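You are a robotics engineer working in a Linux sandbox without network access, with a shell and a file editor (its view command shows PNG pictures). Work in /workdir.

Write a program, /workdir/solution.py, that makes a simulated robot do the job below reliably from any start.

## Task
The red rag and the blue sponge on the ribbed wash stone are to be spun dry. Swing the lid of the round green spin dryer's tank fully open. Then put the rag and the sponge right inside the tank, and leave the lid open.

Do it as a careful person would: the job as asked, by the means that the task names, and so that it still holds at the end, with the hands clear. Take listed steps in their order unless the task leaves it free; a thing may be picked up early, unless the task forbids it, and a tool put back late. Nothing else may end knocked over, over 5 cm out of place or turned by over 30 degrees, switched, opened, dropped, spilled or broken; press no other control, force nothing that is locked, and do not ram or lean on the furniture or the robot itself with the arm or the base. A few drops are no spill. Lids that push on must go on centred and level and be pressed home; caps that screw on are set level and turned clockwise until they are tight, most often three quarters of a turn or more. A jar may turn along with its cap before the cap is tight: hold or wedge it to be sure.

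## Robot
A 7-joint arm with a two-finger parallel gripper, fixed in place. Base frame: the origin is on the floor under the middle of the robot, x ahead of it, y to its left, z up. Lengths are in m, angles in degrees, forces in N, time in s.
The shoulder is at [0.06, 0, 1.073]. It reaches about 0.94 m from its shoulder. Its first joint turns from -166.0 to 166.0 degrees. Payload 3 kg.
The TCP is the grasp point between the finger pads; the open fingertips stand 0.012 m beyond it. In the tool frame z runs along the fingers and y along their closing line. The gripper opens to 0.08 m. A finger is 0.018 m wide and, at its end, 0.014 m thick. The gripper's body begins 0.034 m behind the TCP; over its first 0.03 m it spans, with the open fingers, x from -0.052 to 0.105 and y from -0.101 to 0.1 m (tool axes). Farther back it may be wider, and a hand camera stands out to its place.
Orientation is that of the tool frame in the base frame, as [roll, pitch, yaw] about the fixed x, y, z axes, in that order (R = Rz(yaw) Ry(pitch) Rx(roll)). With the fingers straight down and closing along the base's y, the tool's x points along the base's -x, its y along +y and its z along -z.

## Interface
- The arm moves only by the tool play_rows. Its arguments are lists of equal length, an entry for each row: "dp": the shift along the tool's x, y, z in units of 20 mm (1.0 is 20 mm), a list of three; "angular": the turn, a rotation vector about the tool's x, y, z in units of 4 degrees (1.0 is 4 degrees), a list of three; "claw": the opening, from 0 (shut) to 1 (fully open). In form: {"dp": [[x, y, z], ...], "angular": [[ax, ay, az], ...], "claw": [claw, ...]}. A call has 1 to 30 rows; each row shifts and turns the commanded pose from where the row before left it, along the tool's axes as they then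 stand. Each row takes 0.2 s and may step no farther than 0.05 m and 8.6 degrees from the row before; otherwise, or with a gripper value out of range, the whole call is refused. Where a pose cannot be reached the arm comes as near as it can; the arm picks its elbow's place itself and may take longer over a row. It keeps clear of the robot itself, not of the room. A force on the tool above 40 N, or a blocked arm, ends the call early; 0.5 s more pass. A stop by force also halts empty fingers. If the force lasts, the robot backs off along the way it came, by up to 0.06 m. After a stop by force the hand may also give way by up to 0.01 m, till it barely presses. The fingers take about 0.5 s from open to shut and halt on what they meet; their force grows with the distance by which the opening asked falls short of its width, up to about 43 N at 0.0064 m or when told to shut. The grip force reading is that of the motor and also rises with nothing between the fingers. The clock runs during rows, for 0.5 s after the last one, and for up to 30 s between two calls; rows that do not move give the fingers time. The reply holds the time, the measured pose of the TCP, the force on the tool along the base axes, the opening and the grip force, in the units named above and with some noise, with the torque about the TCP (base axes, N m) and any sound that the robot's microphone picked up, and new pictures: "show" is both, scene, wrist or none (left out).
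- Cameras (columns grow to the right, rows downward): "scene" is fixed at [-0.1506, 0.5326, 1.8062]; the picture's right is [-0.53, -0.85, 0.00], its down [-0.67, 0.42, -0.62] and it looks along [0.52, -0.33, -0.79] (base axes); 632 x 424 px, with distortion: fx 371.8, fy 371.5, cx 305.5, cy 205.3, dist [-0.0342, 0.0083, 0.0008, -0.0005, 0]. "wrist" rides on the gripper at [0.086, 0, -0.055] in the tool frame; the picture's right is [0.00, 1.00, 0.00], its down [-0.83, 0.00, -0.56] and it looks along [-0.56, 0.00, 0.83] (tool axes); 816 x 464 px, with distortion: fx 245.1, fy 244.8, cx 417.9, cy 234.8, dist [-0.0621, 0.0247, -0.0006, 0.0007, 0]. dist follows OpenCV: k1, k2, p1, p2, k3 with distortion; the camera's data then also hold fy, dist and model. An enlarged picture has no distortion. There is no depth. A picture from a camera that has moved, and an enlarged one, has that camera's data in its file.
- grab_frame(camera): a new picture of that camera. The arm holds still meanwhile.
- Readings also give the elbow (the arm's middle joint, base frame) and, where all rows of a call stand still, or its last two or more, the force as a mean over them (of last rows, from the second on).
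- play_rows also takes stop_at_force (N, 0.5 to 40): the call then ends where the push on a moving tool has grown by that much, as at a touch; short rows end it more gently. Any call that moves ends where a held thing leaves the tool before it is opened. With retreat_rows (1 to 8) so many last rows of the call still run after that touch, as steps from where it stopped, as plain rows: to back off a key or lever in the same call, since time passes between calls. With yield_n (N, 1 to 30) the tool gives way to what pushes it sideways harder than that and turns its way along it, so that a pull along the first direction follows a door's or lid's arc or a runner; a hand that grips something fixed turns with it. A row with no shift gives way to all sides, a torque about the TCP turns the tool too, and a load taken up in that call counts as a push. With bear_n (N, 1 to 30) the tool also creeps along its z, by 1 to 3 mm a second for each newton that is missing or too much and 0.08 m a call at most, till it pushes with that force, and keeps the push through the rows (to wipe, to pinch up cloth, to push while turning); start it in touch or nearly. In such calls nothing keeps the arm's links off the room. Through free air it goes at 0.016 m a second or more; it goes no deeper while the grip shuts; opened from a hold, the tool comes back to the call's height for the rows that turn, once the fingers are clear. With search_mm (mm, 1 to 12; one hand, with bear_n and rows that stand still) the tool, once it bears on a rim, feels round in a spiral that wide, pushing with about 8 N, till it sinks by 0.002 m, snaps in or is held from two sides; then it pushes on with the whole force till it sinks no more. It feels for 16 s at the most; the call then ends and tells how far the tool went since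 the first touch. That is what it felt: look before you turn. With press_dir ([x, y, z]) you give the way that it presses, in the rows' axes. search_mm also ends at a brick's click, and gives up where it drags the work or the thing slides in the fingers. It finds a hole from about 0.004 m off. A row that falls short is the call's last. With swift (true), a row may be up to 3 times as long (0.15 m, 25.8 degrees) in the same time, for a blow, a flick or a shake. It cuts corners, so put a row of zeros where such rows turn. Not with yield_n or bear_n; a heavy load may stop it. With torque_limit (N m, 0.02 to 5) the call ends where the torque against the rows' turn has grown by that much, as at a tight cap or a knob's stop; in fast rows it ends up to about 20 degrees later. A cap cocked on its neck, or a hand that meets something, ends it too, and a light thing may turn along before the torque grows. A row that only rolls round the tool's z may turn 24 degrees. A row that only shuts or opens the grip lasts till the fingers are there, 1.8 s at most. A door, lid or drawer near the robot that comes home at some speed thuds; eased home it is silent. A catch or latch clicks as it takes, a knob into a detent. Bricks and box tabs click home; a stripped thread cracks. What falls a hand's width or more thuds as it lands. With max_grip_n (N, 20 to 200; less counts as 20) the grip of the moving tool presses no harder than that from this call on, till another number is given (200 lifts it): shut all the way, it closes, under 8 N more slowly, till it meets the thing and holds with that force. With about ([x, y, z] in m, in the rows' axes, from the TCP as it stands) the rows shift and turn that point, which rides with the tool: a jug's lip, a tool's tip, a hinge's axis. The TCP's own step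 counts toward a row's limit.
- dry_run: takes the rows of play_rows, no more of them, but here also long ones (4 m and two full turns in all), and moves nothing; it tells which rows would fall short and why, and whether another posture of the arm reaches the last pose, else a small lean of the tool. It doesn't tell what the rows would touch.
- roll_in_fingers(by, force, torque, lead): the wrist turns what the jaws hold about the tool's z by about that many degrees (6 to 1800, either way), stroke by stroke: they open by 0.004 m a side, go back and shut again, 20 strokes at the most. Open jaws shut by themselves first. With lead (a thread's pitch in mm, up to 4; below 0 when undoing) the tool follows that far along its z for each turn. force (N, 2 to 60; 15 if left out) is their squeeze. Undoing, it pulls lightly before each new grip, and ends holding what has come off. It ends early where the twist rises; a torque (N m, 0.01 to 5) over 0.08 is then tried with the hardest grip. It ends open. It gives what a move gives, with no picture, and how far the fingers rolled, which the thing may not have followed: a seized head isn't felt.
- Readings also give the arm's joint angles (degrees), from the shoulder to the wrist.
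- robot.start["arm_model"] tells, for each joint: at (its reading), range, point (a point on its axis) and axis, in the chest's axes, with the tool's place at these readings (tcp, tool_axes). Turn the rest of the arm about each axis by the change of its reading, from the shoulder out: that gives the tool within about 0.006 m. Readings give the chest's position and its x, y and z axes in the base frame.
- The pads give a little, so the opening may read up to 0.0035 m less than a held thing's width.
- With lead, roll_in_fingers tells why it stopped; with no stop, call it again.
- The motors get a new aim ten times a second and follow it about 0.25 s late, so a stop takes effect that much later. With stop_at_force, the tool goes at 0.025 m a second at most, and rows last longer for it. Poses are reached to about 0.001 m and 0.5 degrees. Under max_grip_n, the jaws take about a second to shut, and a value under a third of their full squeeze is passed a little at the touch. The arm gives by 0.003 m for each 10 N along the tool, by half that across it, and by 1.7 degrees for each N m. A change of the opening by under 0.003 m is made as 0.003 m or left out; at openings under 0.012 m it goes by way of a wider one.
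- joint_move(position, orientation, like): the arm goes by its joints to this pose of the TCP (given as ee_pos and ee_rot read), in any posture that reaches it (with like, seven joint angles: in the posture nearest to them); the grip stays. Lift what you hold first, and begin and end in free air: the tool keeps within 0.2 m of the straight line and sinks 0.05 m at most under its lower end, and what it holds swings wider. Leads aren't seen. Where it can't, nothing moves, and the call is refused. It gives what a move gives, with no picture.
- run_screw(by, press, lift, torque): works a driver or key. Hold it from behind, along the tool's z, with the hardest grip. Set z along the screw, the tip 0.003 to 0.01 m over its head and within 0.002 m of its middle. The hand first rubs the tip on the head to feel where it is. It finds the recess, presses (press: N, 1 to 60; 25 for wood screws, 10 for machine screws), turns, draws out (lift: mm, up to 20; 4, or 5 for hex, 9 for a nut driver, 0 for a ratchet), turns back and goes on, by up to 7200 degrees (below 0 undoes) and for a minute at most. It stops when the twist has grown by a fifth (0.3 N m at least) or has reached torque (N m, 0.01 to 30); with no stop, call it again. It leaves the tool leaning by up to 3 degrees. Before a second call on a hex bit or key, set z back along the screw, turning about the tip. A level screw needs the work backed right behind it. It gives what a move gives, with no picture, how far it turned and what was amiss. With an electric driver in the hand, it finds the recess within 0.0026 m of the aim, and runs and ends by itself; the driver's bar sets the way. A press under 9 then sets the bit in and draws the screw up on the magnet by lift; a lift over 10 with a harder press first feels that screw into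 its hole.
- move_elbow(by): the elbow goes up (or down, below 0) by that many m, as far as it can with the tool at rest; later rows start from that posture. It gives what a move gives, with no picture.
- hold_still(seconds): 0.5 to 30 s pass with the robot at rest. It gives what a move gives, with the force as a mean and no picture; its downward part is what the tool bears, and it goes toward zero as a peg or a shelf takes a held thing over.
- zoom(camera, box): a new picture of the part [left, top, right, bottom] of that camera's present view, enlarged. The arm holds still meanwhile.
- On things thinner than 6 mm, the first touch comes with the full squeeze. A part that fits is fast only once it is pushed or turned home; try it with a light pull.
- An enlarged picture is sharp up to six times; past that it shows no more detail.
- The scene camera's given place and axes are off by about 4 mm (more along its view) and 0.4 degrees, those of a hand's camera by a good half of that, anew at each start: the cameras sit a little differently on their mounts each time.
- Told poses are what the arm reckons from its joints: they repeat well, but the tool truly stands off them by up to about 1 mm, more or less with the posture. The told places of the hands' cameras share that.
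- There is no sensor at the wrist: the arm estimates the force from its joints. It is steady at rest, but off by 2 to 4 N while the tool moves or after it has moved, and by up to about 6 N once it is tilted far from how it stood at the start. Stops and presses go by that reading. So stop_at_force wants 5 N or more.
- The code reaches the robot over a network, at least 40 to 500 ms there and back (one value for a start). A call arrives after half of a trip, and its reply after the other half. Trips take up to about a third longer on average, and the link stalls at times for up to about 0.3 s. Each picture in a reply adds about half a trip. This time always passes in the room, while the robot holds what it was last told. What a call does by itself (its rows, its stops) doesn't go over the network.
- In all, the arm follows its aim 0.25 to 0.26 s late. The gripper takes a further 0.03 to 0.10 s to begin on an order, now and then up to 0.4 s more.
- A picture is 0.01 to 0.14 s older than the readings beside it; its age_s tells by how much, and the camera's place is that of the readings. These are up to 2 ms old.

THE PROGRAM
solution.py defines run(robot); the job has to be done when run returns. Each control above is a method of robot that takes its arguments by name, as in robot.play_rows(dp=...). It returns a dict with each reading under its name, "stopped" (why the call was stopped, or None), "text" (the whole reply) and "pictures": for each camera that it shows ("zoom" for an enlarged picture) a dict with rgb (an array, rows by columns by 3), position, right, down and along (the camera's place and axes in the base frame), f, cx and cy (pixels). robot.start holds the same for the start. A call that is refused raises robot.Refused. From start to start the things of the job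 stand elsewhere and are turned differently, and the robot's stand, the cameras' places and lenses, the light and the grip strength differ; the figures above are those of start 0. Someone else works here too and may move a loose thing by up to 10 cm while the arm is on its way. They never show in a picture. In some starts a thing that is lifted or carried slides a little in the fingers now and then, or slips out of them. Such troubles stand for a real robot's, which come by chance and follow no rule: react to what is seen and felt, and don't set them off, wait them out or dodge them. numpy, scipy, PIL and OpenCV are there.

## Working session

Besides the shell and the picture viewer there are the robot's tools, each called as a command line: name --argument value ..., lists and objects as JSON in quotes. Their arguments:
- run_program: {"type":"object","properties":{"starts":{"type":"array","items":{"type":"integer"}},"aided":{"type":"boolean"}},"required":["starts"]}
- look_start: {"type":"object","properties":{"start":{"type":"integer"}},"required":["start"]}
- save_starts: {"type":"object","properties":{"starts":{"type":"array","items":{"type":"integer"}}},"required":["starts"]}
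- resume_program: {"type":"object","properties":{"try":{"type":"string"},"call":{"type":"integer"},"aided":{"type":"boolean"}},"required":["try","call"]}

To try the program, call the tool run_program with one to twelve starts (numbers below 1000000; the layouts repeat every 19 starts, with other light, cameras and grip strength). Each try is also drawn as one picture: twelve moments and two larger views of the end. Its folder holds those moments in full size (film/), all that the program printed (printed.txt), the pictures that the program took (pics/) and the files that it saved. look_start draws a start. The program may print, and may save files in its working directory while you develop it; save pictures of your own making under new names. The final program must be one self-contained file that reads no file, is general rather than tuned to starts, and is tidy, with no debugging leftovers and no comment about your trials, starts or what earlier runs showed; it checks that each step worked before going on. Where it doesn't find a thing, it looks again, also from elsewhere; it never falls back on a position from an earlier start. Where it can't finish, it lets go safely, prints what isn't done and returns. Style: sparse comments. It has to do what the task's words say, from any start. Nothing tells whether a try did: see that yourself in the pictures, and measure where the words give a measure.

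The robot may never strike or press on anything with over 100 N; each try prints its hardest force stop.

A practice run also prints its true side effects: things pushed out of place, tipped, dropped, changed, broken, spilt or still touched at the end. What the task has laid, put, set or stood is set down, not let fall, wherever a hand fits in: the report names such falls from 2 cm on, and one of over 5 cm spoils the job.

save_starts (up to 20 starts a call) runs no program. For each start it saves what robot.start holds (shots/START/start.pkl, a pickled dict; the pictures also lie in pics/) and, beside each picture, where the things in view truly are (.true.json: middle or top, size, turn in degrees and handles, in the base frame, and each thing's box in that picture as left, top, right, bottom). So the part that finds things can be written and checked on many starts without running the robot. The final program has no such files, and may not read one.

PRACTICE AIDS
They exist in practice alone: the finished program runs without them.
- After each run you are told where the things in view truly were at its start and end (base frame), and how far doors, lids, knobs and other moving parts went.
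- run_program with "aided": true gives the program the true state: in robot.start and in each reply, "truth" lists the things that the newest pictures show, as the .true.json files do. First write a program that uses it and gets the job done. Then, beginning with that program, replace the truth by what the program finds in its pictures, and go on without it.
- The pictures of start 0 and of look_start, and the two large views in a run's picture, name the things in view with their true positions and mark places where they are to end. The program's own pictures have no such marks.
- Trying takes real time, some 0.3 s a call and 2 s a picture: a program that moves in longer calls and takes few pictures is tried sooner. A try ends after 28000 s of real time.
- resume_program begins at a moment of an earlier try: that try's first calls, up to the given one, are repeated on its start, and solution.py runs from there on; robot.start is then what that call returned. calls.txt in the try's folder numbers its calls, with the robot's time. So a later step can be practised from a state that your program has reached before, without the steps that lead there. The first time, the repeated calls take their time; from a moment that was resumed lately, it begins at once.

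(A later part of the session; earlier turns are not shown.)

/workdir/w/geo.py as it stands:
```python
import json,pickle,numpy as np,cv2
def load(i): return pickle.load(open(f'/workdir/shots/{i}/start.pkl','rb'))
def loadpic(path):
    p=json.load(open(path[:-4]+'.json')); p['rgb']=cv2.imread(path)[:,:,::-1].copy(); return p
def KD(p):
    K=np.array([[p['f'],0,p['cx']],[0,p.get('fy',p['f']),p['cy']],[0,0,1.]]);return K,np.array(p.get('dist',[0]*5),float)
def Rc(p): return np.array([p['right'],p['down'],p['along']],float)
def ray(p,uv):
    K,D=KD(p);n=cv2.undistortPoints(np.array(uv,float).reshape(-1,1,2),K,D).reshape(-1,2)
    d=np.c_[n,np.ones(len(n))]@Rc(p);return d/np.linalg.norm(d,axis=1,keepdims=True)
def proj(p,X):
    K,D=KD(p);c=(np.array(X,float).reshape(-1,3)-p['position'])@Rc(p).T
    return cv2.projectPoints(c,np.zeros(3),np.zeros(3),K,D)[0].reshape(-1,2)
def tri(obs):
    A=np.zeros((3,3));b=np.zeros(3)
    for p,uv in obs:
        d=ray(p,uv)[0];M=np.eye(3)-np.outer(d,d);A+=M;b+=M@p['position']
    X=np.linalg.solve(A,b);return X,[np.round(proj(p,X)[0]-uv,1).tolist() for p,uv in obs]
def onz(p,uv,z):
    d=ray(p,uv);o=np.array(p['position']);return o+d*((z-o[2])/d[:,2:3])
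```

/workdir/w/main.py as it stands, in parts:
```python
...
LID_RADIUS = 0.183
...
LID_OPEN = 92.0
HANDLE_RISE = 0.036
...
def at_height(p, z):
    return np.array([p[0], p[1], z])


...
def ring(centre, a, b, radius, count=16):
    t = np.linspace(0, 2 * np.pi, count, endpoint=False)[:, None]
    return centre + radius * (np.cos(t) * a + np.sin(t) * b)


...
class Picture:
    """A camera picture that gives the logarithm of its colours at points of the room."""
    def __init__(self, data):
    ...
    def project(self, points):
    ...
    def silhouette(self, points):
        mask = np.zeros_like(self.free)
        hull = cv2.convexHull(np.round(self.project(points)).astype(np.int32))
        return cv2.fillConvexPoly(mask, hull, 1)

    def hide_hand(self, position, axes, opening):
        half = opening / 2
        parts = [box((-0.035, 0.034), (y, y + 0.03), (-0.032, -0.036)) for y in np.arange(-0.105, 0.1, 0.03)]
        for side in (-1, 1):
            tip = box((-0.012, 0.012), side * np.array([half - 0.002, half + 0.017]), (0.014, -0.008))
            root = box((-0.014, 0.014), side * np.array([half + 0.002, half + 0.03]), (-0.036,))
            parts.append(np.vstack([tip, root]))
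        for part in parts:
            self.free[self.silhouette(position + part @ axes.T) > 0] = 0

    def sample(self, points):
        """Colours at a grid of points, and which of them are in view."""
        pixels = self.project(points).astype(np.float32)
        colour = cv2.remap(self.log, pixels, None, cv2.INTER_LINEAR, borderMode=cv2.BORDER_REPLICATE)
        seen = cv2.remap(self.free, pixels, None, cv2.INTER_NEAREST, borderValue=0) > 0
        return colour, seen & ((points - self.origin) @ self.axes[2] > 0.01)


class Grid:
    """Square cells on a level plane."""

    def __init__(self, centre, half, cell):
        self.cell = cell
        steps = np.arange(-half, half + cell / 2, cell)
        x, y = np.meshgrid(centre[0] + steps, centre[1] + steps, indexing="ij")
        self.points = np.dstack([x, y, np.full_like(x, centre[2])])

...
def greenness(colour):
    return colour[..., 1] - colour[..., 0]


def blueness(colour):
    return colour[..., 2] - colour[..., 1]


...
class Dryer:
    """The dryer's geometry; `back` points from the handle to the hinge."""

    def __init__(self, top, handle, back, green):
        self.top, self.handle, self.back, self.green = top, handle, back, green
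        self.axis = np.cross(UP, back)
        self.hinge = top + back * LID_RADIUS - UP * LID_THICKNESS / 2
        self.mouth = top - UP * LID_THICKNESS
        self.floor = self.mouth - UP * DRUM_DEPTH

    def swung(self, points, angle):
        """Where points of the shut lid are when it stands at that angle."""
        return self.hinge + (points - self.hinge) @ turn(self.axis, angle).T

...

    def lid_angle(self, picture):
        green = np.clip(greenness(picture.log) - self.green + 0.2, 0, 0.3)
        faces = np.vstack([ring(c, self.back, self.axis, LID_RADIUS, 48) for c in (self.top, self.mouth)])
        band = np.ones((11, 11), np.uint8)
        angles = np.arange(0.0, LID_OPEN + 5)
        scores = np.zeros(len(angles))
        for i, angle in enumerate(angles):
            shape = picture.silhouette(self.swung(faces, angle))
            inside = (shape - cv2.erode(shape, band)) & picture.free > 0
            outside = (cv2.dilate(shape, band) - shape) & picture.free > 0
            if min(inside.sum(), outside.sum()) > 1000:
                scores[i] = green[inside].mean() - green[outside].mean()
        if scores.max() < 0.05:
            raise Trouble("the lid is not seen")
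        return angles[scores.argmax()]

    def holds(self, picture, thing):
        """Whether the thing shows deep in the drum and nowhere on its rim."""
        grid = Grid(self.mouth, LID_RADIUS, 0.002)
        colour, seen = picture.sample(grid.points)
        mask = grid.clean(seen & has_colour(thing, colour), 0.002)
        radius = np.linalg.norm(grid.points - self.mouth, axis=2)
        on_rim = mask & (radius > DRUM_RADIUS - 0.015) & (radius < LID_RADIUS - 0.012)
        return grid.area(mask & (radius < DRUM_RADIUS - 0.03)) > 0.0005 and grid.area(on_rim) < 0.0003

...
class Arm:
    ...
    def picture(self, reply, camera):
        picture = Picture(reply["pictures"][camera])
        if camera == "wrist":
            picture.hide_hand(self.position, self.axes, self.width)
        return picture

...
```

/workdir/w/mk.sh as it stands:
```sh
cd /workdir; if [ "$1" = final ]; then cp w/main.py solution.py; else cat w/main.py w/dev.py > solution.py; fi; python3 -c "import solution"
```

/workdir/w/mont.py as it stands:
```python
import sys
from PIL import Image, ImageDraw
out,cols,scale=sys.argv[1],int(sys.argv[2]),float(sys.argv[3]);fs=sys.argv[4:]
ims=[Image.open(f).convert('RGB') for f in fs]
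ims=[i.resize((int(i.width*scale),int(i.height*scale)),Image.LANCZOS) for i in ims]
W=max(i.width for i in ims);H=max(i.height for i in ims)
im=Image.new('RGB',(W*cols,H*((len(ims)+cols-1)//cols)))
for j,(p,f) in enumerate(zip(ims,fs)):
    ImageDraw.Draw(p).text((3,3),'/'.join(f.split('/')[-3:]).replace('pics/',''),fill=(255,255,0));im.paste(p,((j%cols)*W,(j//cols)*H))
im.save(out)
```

```bash
cd /workdir && for s in 102 105 107; do echo == $s; grep -n -B1 -A1 -E "stopped" runs/008_start$s/printed.txt | grep -v "^#" | cut -c1-220 | head -8; done; sed -n 34,50p runs/008_start104/printed.txt | cut -c1-200; python3 w/mont.py /tmp/m.png 2 0.8 runs/008_start100/pics/017_wrist.png runs/008_start101/pics/017_wrist.png runs/008_start100/pics/005_wrist.png runs/008_start101/pics/004_wrist.png
```

```text
== 102
19-# angle_to 85.9
20:   34.7 push_lid<open_lid            p[0.802, 0.212, 1.048] r[180, 43, -135] F[-2.0, 0.4, 0.2] w0.0000 g0.0 q[36, 30, -25, 94, 64, 34, -75] stopped in row 3: the force on the tool passed its limit at 42 N (the 
21-# angle_to 91.8
--
37-   57.2 pick_rag                     p[0.264, 0.55, 0.863] r[180, 0, -135] F[-1.6, -1.1, -0.2] w0.0640 g0.2 q[56, 24, 13, 119, -9, 37, 31] 
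38:   60.1 feel<pick_rag                p[0.265, 0.55, 0.822] r[180, 0, -135] F[-1.0, -0.1, 3.1] w0.0640 g0.1 q[57, 30, 12, 119, -11, 33, 32] stopped in row 2: the force on the tool changed by as much as was aske
39-   61.1 grip<pick_rag                p[0.265, 0.55, 0.822] r[-180, 0, -135] F[-1.3, -1.4, 6.5] w0.0640 g0.4 q[57, 30, 12, 119, -11, 33, 32] 
--
== 105
18-# angle_to 86.0
19:   37.6 push_lid<open_lid            p[0.839, 0.245, 1.049] r[-180, 43, -134] F[2.0, 1.5, -0.8] w0.0000 g0.1 q[28, 37, -15, 82, 54, 33, -66] stopped in row 3: the force on the tool passed its limit at 40 N (the 
20-# angle_to 90.8
--
36-   65.8 pick_rag                     p[0.302, 0.593, 0.862] r[-180, 0, -135] F[0.6, -1.2, -1.2] w0.0641 g0.1 q[72, 31, -4, 107, 3, 42, 21] 
37:   69.2 feel<pick_rag                p[0.302, 0.593, 0.823] r[180, 0, -135] F[2.3, -2.4, 2.0] w0.0641 g0.1 q[71, 36, -3, 106, 3, 38, 21] stopped in row 2: the force on the tool changed by as much as was aske
38-   70.5 grip<pick_rag                p[0.302, 0.592, 0.822] r[180, 0, -135] F[1.7, -3.1, 5.3] w0.0641 g0.0 q[71, 36, -3, 107, 3, 38, 21] 
--
== 107
19-# angle_to 86.0
20:   33.3 push_lid<open_lid            p[0.842, 0.242, 1.05] r[-180, 43, -135] F[-0.8, 1.5, -0.4] w0.0000 g0.0 q[24, 37, -10, 81, 50, 32, -64] stopped in row 3: the force on the tool passed its limit at 40 N (the 
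21-# angle_to 91.2
--
37-   55.3 pick_rag                     p[0.307, 0.591, 0.863] r[-180, 0, -135] F[0.6, 2.2, 1.6] w0.0636 g0.0 q[70, 31, -3, 107, 2, 42, 21] 
38:   58.1 feel<pick_rag                p[0.308, 0.591, 0.823] r[-180, 0, -135] F[-1.9, 0.4, 2.4] w0.0636 g0.0 q[70, 36, -3, 106, 3, 38, 21] stopped in row 2: the force on the tool changed by as much as was aske
39-   59.1 grip<pick_rag                p[0.308, 0.591, 0.822] r[-180, 0, -135] F[-2.4, -0.8, 5.0] w0.0636 g0.0 q[70, 36, -3, 106, 3, 38, 21] 
--
   53.8 straighten<look_over<locate  p[0.205, 0.542, 1.079] r[180, 0, -111] F[-1.3, 0.8, 0.0] w0.0800 g0.1 q[58, 2, 17, 115, 0, 63, 6] 
# intersect ([0.2725, 0.5518, 0.8131], 0.0003)
# choose_grasp ([0.2725, 0.5518, 0.8304], 'z', [0.0, 0.0, -1.0], 'head', 45, 'depth', [0.2503])
   56.2 pick_rag                     p[0.273, 0.552, 0.869] r[180, 0, -135] F[-1.7, 0.8, -2.7] w0.0640 g0.0 q[57, 24, 12, 118, -8, 38, 30] 
   58.4 feel<pick_rag                p[0.272, 0.551, 0.845] r[180, 0, -135] F[-1.9, -0.5, -0.2] w0.0640 g0.0 q[57, 27, 12, 118, -9, 35, 30] stopped in row 1: the force on the tool changed by as much a
   59.4 grip<pick_rag                p[0.272, 0.552, 0.84] r[180, 0, -135] F[-2.0, 1.2, -0.2] w0.0640 g0.1 q[57, 28, 12, 118, -9, 35, 30] 
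   60.6 grip<pick_rag                p[0.272, 0.551, 0.837] r[180, 0, -135] F[-1.2, 0.4, 0.9] w0.0000 g31.0 q[57, 28, 11, 118, -10, 34, 31] 
   63.4                              p[0.272, 0.552, 1.089] r[180, 0, -135] F[-0.2, 0.2, -0.6] w0.0000 g30.3 q[54, 7, 16, 108, -2, 66, 26] 
Trying again: the rag is not in the fingers
   65.8 look_over<locate<pick_rag    p[0.305, 0.304, 1.239] r[-180, 0, -111] F[1.2, 0.8, 1.8] w0.0794 g0.0 q[49, -30, 1, 124, 0, 86, -18] 
   68.7 look_over<locate<pick_rag    p[0.206, 0.542, 1.077] r[-180, 0, -111] F[-2.0, 1.1, -0.7] w0.0794 g0.1 q[56, 2, 20, 115, -1, 63, 7] 
   69.9 straighten<look_over<locate  p[0.206, 0.542, 1.078] r[-180, 0, -111] F[-1.7, 0.4, -0.7] w0.0794 g0.1 q[56, 2, 19, 115, -1, 63, 7] 
# intersect ([0.2723, 0.552, 0.8129], 0.0003)
# choose_grasp ([0.2723, 0.552, 0.8304], 'z', [0.0, 0.0, -1.0], 'head', 45, 'depth', [0.2506])
   72.4 pick_rag                     p[0.272, 0.552, 0.869] r[180, 0, -135] F[-0.4, 1.1, 0.5] w0.0635 g0.0 q[55, 24, 14, 118, -9, 38, 30] 
   75.4 feel<pick_rag                p[0.273, 0.552, 0.823] r[180, 0, -136] F[0.9, 0.5, 0.7] w0.0635 g0.0 q[56, 30, 12, 118, -11, 33, 32] stopped in row 2: the force on the tool changed by as much as 
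   76.4 grip<pick_rag                p[0.272, 0.552, 0.823] r[180, 0, -136] F[-0.1, -1.8, 8.2] w0.0635 g0.1 q[56, 30, 12, 118, -11, 33, 32] 
```

View /tmp/m.png

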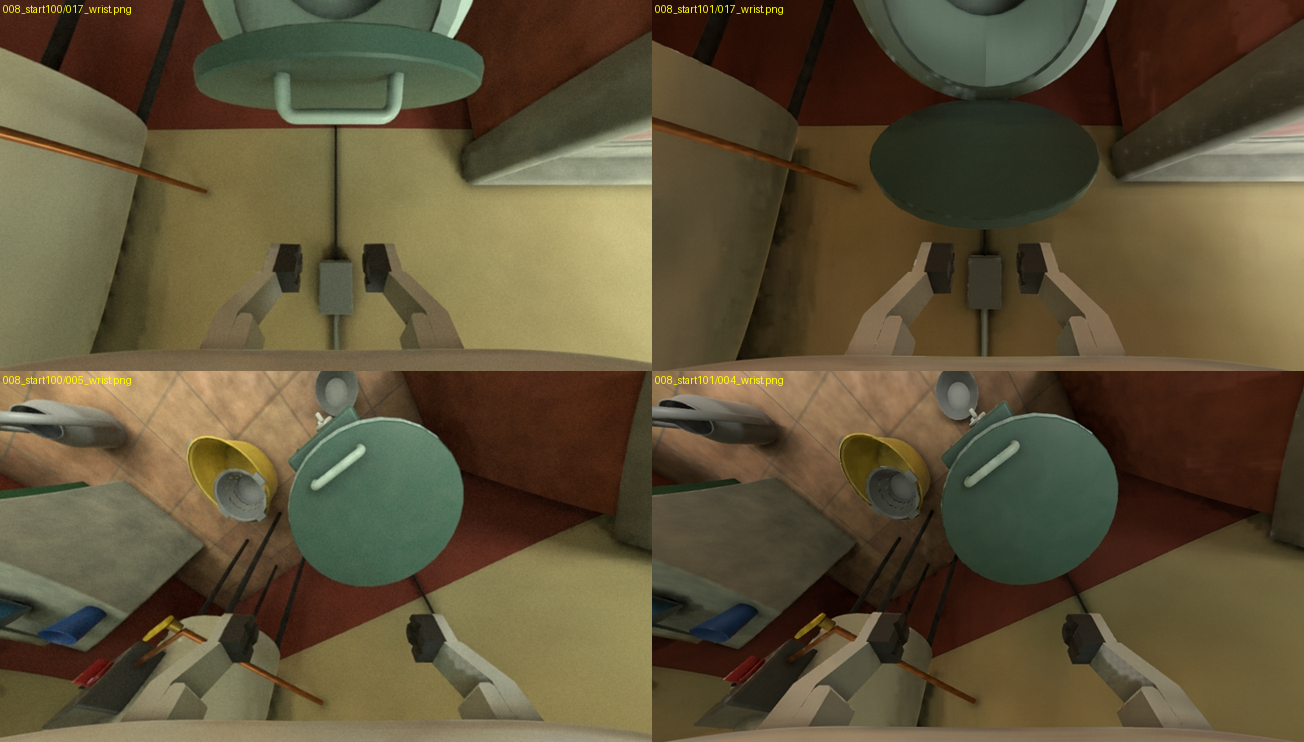

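```bash
cd /workdir/w && cat > lidset.py <<'E'
from geo import *
import glob,re,os,main as M
from scipy.spatial.transform import Rotation
def wrist(path,width=0.08):
    d=loadpic(path);p=M.Picture(d)
    # tool pose from camera pose
    Rt=np.array([[0,1,0],[-.83,0,-.56],[-.56,0,.83]]);A=(np.linalg.inv(Rt)@Rc(d)).T
    A=Rotation.from_matrix(A).as_matrix();pos=np.array(d['position'])-A@[.086,0,-.055]
    p.hide_hand(pos,A,width);p.tcp=pos;p.A=A;return p
def cases(pat='../runs/*'):
    for r in sorted(glob.glob(pat)):
        f=r+'/log.txt' if os.path.exists(r+'/log.txt') else r+'/printed.txt'
        t=open(f).read()
        m=re.findall(r'# fit_lid (\[.*\])',t);h=re.findall(r'# find_handle \((\[.*\]), (?:np.float64\()?([-\d.]+)',t)
        if not m or not h: continue
        b=np.radians(float(h[-1][1]));top=np.array(eval(m[-1]))
        D=M.Dryer(top,np.array(eval(h[-1][0])),np.array([np.cos(b),np.sin(b),0]),.33)
        for f in sorted(glob.glob(r+'/pics/*_wrist.png')):
            d=json.load(open(f[:-4]+'.json'));al=np.array(d['along']);o=np.array(d['position'])
            if abs(np.array(d['right'])@D.back)>.05: continue
            if abs((o-top)@D.axis)>.03: continue
            kind='before' if al[2]>-.5 else 'tank'
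            yield r,f,kind,D
if __name__=='__main__':
  def scores(D,p):
    faces=np.vstack([M.ring(c,D.back,D.axis,M.LID_RADIUS,48) for c in (D.top,D.mouth)])
    feat=np.dstack([p.log[...,1],3*M.greenness(p.log),3*M.blueness(p.log)])
    def outline(a):
        c=cv2.findContours(p.silhouette(D.swung(faces,a)),cv2.RETR_EXTERNAL,cv2.CHAIN_APPROX_NONE)[0]
        return c[0][:,0].astype(np.float32) if c else None
    out=[]
    for a in range(0,98):
        c=outline(a)
        if c is None or len(c)<50: out.append((0,0,0));continue
        t=np.roll(c,-4,0)-np.roll(c,4,0);n=np.c_[-t[:,1],t[:,0]];n/=np.linalg.norm(n,axis=1,keepdims=True)+1e-6
        if ((c-c.mean(0))*n).sum()<0:n=-n
        def S(k):
            q=(c+k*n)[None];return cv2.remap(feat,q,None,cv2.INTER_LINEAR)[0],cv2.remap(p.free,q,None,cv2.INTER_NEAREST)[0]>0
        (i,si),(o,so)=S(-4),S(4);ok=si&so
        if ok.sum()<100: out.append((0,0,0));continue
        out.append((np.minimum(np.linalg.norm(i-o,axis=1),.5)[ok].mean()*2,np.median(i[ok,1])/3,ok.sum()))
    return np.array(out)
  for r,f,k,D in cases():
    s=scores(D,wrist(f,.032 if k=='before' else .08));a=s[:,0].argmax();far=abs(np.arange(98)-a)>6;b=np.where(far,s[:,0],0).argmax()
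    print(f[8:],k,a,s[a].round(2),'2nd',b,s[b].round(2))
E
python3 lidset.py
```

```text
007_start4/pics/018_wrist.png before 54 [1.00e+00 2.90e-01 6.35e+02] 2nd 0 [ 7.40e-01 -2.70e-01  4.09e+02]
007_start4/pics/026_wrist.png tank 84 [  1.     0.39 233.  ] 2nd 91 [  1.    0.4 214. ]
007_start4/pics/062_wrist.png tank 84 [  1.     0.39 232.  ] 2nd 91 [  1.     0.41 213.  ]
007_start4/pics/090_wrist.png tank 84 [  1.     0.39 235.  ] 2nd 91 [  1.     0.41 215.  ]
008_start100/pics/017_wrist.png before 28 [9.10e-01 2.10e-01 7.69e+02] 2nd 36 [ 6.6e-01 -2.3e-01  7.0e+02]
008_start100/pics/020_wrist.png before 28 [9.00e-01 2.00e-01 7.68e+02] 2nd 36 [ 6.2e-01 -7.0e-02  7.0e+02]
008_start100/pics/022_wrist.png before 28 [9.00e-01 2.00e-01 7.69e+02] 2nd 36 [ 6.2e-01 -1.1e-01  7.0e+02]
008_start100/pics/024_wrist.png before 28 [8.90e-01 2.00e-01 7.68e+02] 2nd 37 [ 6.10e-01 -1.70e-01  6.95e+02]
008_start101/pics/017_wrist.png before 53 [9.60e-01 1.10e-01 6.65e+02] 2nd 0 [  0.57  -0.74 405.  ]
008_start101/pics/019_wrist.png before 53 [9.50e-01 1.20e-01 6.63e+02] 2nd 0 [  0.57  -0.68 407.  ]
008_start101/pics/021_wrist.png before 53 [9.70e-01 1.10e-01 6.63e+02] 2nd 0 [  0.55  -0.73 410.  ]
008_start101/pics/023_wrist.png before 53 [9.70e-01 1.20e-01 6.63e+02] 2nd 0 [  0.57  -0.75 410.  ]
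008_start102/pics/019_wrist.png before 55 [9.90e-01 2.20e-01 5.94e+02] 2nd 0 [ 9.00e-01 -7.00e-02  4.09e+02]
008_start102/pics/027_wrist.png tank 84 [  1.     0.33 228.  ] 2nd 91 [  1.     0.35 210.  ]
008_start102/pics/061_wrist.png tank 84 [  1.     0.33 231.  ] 2nd 91 [  1.     0.35 211.  ]
008_start102/pics/088_wrist.png tank 84 [  1.     0.34 231.  ] 2nd 91 [  1.     0.35 212.  ]
008_start103/pics/019_wrist.png before 55 [1.0e+00 2.4e-01 6.0e+02] 2nd 0 [ 7.30e-01 -2.10e-01  4.06e+02]
008_start103/pics/027_wrist.png tank 83 [  1.     0.33 236.  ] 2nd 90 [  1.     0.34 216.  ]
008_start103/pics/063_wrist.png tank 83 [  1.     0.33 237.  ] 2nd 90 [  1.     0.34 218.  ]
008_start103/pics/090_wrist.png tank 83 [  1.     0.33 235.  ] 2nd 91 [  0.99   0.34 214.  ]
008_start104/pics/019_wrist.png before 53 [9.90e-01 2.70e-01 6.65e+02] 2nd 0 [ 5.90e-01 -4.00e-01  4.05e+02]
008_start104/pics/027_wrist.png tank 85 [  1.     0.38 230.  ] 2nd 92 [  1.    0.4 211. ]
008_start104/pics/075_wrist.png tank 84 [  1.     0.37 231.  ] 2nd 91 [  1.     0.39 212.  ]
008_start104/pics/161_wrist.png tank 84 [  1.     0.37 234.  ] 2nd 91 [  1.     0.39 214.  ]
008_start105/pics/018_wrist.png before 56 [1.00e+00 2.60e-01 5.78e+02] 2nd 0 [ 8.40e-01 -1.00e-01  4.06e+02]
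008_start105/pics/026_wrist.png tank 83 [  1.     0.36 234.  ] 2nd 90 [  1.     0.37 214.  ]
008_start105/pics/061_wrist.png tank 84 [  1.     0.37 230.  ] 2nd 91 [  0.99   0.37 210.  ]
008_start105/pics/088_wrist.png tank 83 [  1.     0.36 234.  ] 2nd 90 [  0.99   0.37 215.  ]
008_start106/pics/018_wrist.png before 55 [1.00e+00 2.70e-01 6.05e+02] 2nd 0 [ 8.90e-01 -1.10e-01  4.05e+02]
008_start106/pics/026_wrist.png tank 84 [  1.     0.37 232.  ] 2nd 91 [  1.     0.38 213.  ]
008_start106/pics/062_wrist.png tank 84 [  1.     0.36 228.  ] 2nd 91 [  1.     0.38 209.  ]
008_start106/pics/089_wrist.png tank 84 [  1.     0.37 232.  ] 2nd 91 [  1.     0.38 213.  ]
008_start107/pics/019_wrist.png before 55 [9.90e-01 1.60e-01 6.14e+02] 2nd 0 [ 9.00e-01 -9.00e-02  4.05e+02]
008_start107/pics/027_wrist.png tank 85 [  1.     0.28 228.  ] 2nd 92 [  1.     0.29 210.  ]
008_start107/pics/061_wrist.png tank 84 [  1.     0.26 234.  ] 2nd 91 [  1.     0.29 214.  ]
008_start107/pics/088_wrist.png tank 84 [  1.     0.27 231.  ] 2nd 91 [  1.     0.29 212.  ]
008_start108/pics/019_wrist.png before 54 [9.50e-01 2.00e-01 6.43e+02] 2nd 0 [ 7.70e-01 -2.10e-01  4.07e+02]
008_start108/pics/027_wrist.png tank 84 [  1.    0.3 230. ] 2nd 91 [  1.     0.32 211.  ]
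008_start108/pics/061_wrist.png tank 84 [  1.     0.29 232.  ] 2nd 91 [  1.     0.31 214.  ]
008_start108/pics/089_wrist.png tank 84 [  1.     0.29 231.  ] 2nd 91 [  1.     0.32 212.  ]
008_start109/pics/018_wrist.png before 54 [9.90e-01 2.50e-01 6.38e+02] 2nd 0 [ 6.70e-01 -2.80e-01  4.06e+02]
008_start109/pics/026_wrist.png tank 84 [  1.     0.35 234.  ] 2nd 91 [  1.     0.37 216.  ]
008_start109/pics/063_wrist.png tank 86 [  1.     0.36 229.  ] 2nd 93 [  1.     0.37 212.  ]
008_start109/pics/090_wrist.png tank 84 [  1.     0.35 236.  ] 2nd 91 [  1.     0.37 216.  ]
008_start110/pics/018_wrist.png before 55 [1.00e+00 2.60e-01 5.96e+02] 2nd 0 [ 7.30e-01 -2.10e-01  4.09e+02]
008_start110/pics/026_wrist.png tank 84 [  1.     0.36 233.  ] 2nd 91 [  0.99   0.37 213.  ]
008_start110/pics/060_wrist.png tank 83 [  1.     0.36 237.  ] 2nd 90 [  1.     0.37 218.  ]
008_start110/pics/089_wrist.png tank 83 [  1.     0.36 235.  ] 2nd 90 [  1.     0.38 215.  ]
008_start111/pics/018_wrist.png before 29 [9.20e-01 2.40e-01 7.58e+02] 2nd 36 [6.00e-01 6.00e-02 7.01e+02]
008_start111/pics/029_wrist.png before 56 [1.00e+00 3.20e-01 5.82e+02] 2nd 0 [9.10e-01 1.00e-01 4.06e+02]
008_start111/pics/037_wrist.png tank 83 [  1.     0.42 232.  ] 2nd 90 [  1.     0.43 212.  ]
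008_start111/pics/073_wrist.png tank 83 [  1.     0.42 233.  ] 2nd 90 [  1.     0.44 212.  ]
008_start111/pics/099_wrist.png tank 84 [  1.     0.43 233.  ] 2nd 91 [  0.99   0.44 213.  ]
```

```bash
cd /workdir && for r in runs/008_*; do echo -n "$r: "; grep -E "grip<pick_rag" $r/printed.txt | sed -E 's/.*p\[([^]]*)\].* w([0-9.]*) g([0-9.]*).*/z(\1) w\2/' | awk 'NR%2==0' | tr '\n' ' '; grep -E "feel<place" $r/printed.txt | head -1 | sed -E 's/.* w([0-9.]*) g([0-9.]*).*/ at bottom w\1/' | tr '\n' ' '; grep -E "fit_lid|find_stone \(" $r/printed.txt | tr '\n' ' '; echo; done; cat runs/008_start104/calls.txt | sed -n 40,50p | cut -c1-200
```

```text
runs/008_start100: # fit_lid [0.6878, 0.0883, 0.7159] 
runs/008_start101: # fit_lid [0.6801, 0.0911, 0.7238] 
runs/008_start102: z(0.266, 0.551, 0.822) w0.0027  at bottom w0.0027 # fit_lid [0.6815, 0.0906, 0.718] # find_stone ([0.2478, 0.4841, 0.8133], 0.034) 
runs/008_start103: z(0.232, 0.592, 0.823) w0.0026  at bottom w0.0026 # fit_lid [0.6503, 0.1296, 0.7202] # find_stone ([0.2254, 0.5199, 0.8124], 0.023) 
runs/008_start104: z(0.272, 0.551, 0.837) w0.0000 z(0.273, 0.553, 0.823) w0.0024  at bottom w0.0024 # fit_lid [0.6839, 0.0878, 0.7265] # find_stone ([0.248, 0.4855, 0.8184], 0.062) 
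runs/008_start105: z(0.302, 0.592, 0.822) w0.0025  at bottom w0.0025 # fit_lid [0.7225, 0.1289, 0.7197] # find_stone ([0.286, 0.5275, 0.8111], 0.049) 
runs/008_start106: z(0.34, 0.554, 0.822) w0.0027  at bottom w0.0027 # fit_lid [0.7576, 0.0892, 0.7194] # find_stone ([0.3145, 0.4972, 0.8107], 0.054) 
runs/008_start107: z(0.308, 0.591, 0.822) w0.0027  at bottom w0.0024 # fit_lid [0.7234, 0.124, 0.72] # find_stone ([0.293, 0.5198, 0.8126], -0.018) 
runs/008_start108: z(0.269, 0.555, 0.822) w0.0022  at bottom w0.0022 # fit_lid [0.6837, 0.0906, 0.7188] # find_stone ([0.2486, 0.486, 0.8109], 0.015) 
runs/008_start109: z(0.272, 0.554, 0.822) w0.0070  at bottom w0.0066 # fit_lid [0.6842, 0.0899, 0.7225] # find_stone ([0.25, 0.4729, 0.8129], 0.043) 
runs/008_start110: z(0.269, 0.556, 0.823) w0.0075  at bottom w0.0026 # fit_lid [0.6841, 0.0921, 0.7221] # find_stone ([0.2541, 0.4826, 0.8155], 0.055) 
runs/008_start111: z(0.231, 0.592, 0.822) w0.0025  at bottom w0.0025 # fit_lid [0.6504, 0.1292, 0.7153] # find_stone ([0.2374, 0.5203, 0.808], 0.101) 
40 66.0 s grab_frame
41 68.7 s play_rows
42 69.9 s joint_move
43 70.0 s grab_frame
44 72.4 s play_rows
45 72.5 s grab_frame
46 75.4 s play_rows
47 76.4 s play_rows
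48 82.2 s play_rows
49 85.0 s play_rows
50 90.4 s play_rows
```

```bash
cd /workdir && python3 - <<'E'
s=open('w/main.py').read()
def rep(a,b):
    global s
    assert s.count(a)==1,(s.count(a),a)
    s=s.replace(a,b)
def between(a,b,new):
    global s
    i=s.index(a);j=s.index(b,i)
    s=s[:i]+new+s[j:]

# --- dryer
rep('''    def __init__(self, top, handle, back, green):
        self.top, self.handle, self.back, self.green = top, handle, back, green
''','''    def __init__(self, top, handle, back):
        self.top, self.handle, self.back = top, at_height(handle, top[2] + HANDLE_RISE), back
''')
between('    def lid_angle(self, picture):','    def holds(self','''    def lid_angle(self, picture):
        """The angle at which the lid's outline best follows the edge of something green, or None."""
        faces = np.vstack([ring(c, self.back, self.axis, LID_RADIUS, 48) for c in (self.top, self.mouth)])
        best, found = 60.0, None
        for angle in np.arange(0.0, LID_OPEN + 5):
            inside, outside = picture.across_outline(self.swung(faces, angle))
            step = inside - outside
            contrast = np.linalg.norm([step[:, 1] / 3, greenness(step), blueness(step)], axis=0)
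            score = np.sum((greenness(inside) > 0.02) * contrast / (contrast + 0.08) - 0.45)
            if score > best:
                best, found = score, angle
        return found

''')
rep('''    def hide_hand(self''','''    def across_outline(self, points, gap=3):
        """Pairs of colours just inside and just outside the outline of a convex body, where in view."""
        contours, _ = cv2.findContours(self.silhouette(points), cv2.RETR_EXTERNAL, cv2.CHAIN_APPROX_NONE)
        line = contours[0][:, 0].astype(np.float32) if contours else np.zeros((1, 2), np.float32)
        tangent = np.roll(line, -4, 0) - np.roll(line, 4, 0)
        normal = tangent[:, ::-1] * np.float32([-1, 1]) / (np.linalg.norm(tangent, axis=1, keepdims=True) + 1e-6)
        colour, seen = self.at(np.stack([line - gap * normal, line + gap * normal]))
        return colour[:, seen.all(0)]

    def hide_hand(self''')
between('    def sample(self, points):','class Grid','''    def at(self, pixels):
        colour = cv2.remap(self.log, pixels, None, cv2.INTER_LINEAR, borderMode=cv2.BORDER_REPLICATE)
        return colour, cv2.remap(self.free, pixels, None, cv2.INTER_NEAREST, borderValue=0) > 0

    def sample(self, points):
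        """Colours at a grid of points, and which of them are in view."""
        colour, seen = self.at(self.project(points).astype(np.float32))
        return colour, seen & ((points - self.origin) @ self.axes[2] > 0.01)


''')
open('w/main.py','w').write(s)
E
cd w && sed -i 's/,0\]),.33)/,0]))/' lidset.py && cat > t3.py <<'E'
from lidset import *
import time
for r,f,k,D in cases():
    if k=='before':
        t=time.time();p=wrist(f,.032);print(f[8:],D.lid_angle(p),round(time.time()-t,2))
E
python3 t3.py
```

```text
007_start4/pics/018_wrist.png 54.0 0.06
008_start100/pics/017_wrist.png 28.0 0.06
008_start100/pics/020_wrist.png 28.0 0.05
008_start100/pics/022_wrist.png 28.0 0.04
008_start100/pics/024_wrist.png 28.0 0.04
008_start101/pics/017_wrist.png 53.0 0.05
008_start101/pics/019_wrist.png 53.0 0.04
008_start101/pics/021_wrist.png 53.0 0.04
008_start101/pics/023_wrist.png 53.0 0.05
008_start102/pics/019_wrist.png 55.0 0.04
008_start103/pics/019_wrist.png 55.0 0.04
008_start104/pics/019_wrist.png 53.0 0.04
008_start105/pics/018_wrist.png 56.0 0.05
008_start106/pics/018_wrist.png 55.0 0.04
008_start107/pics/019_wrist.png 55.0 0.04
008_start108/pics/019_wrist.png 54.0 0.04
008_start109/pics/018_wrist.png 54.0 0.04
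008_start110/pics/018_wrist.png 55.0 0.04
008_start111/pics/018_wrist.png 29.0 0.04
008_start111/pics/029_wrist.png 56.0 0.04
```

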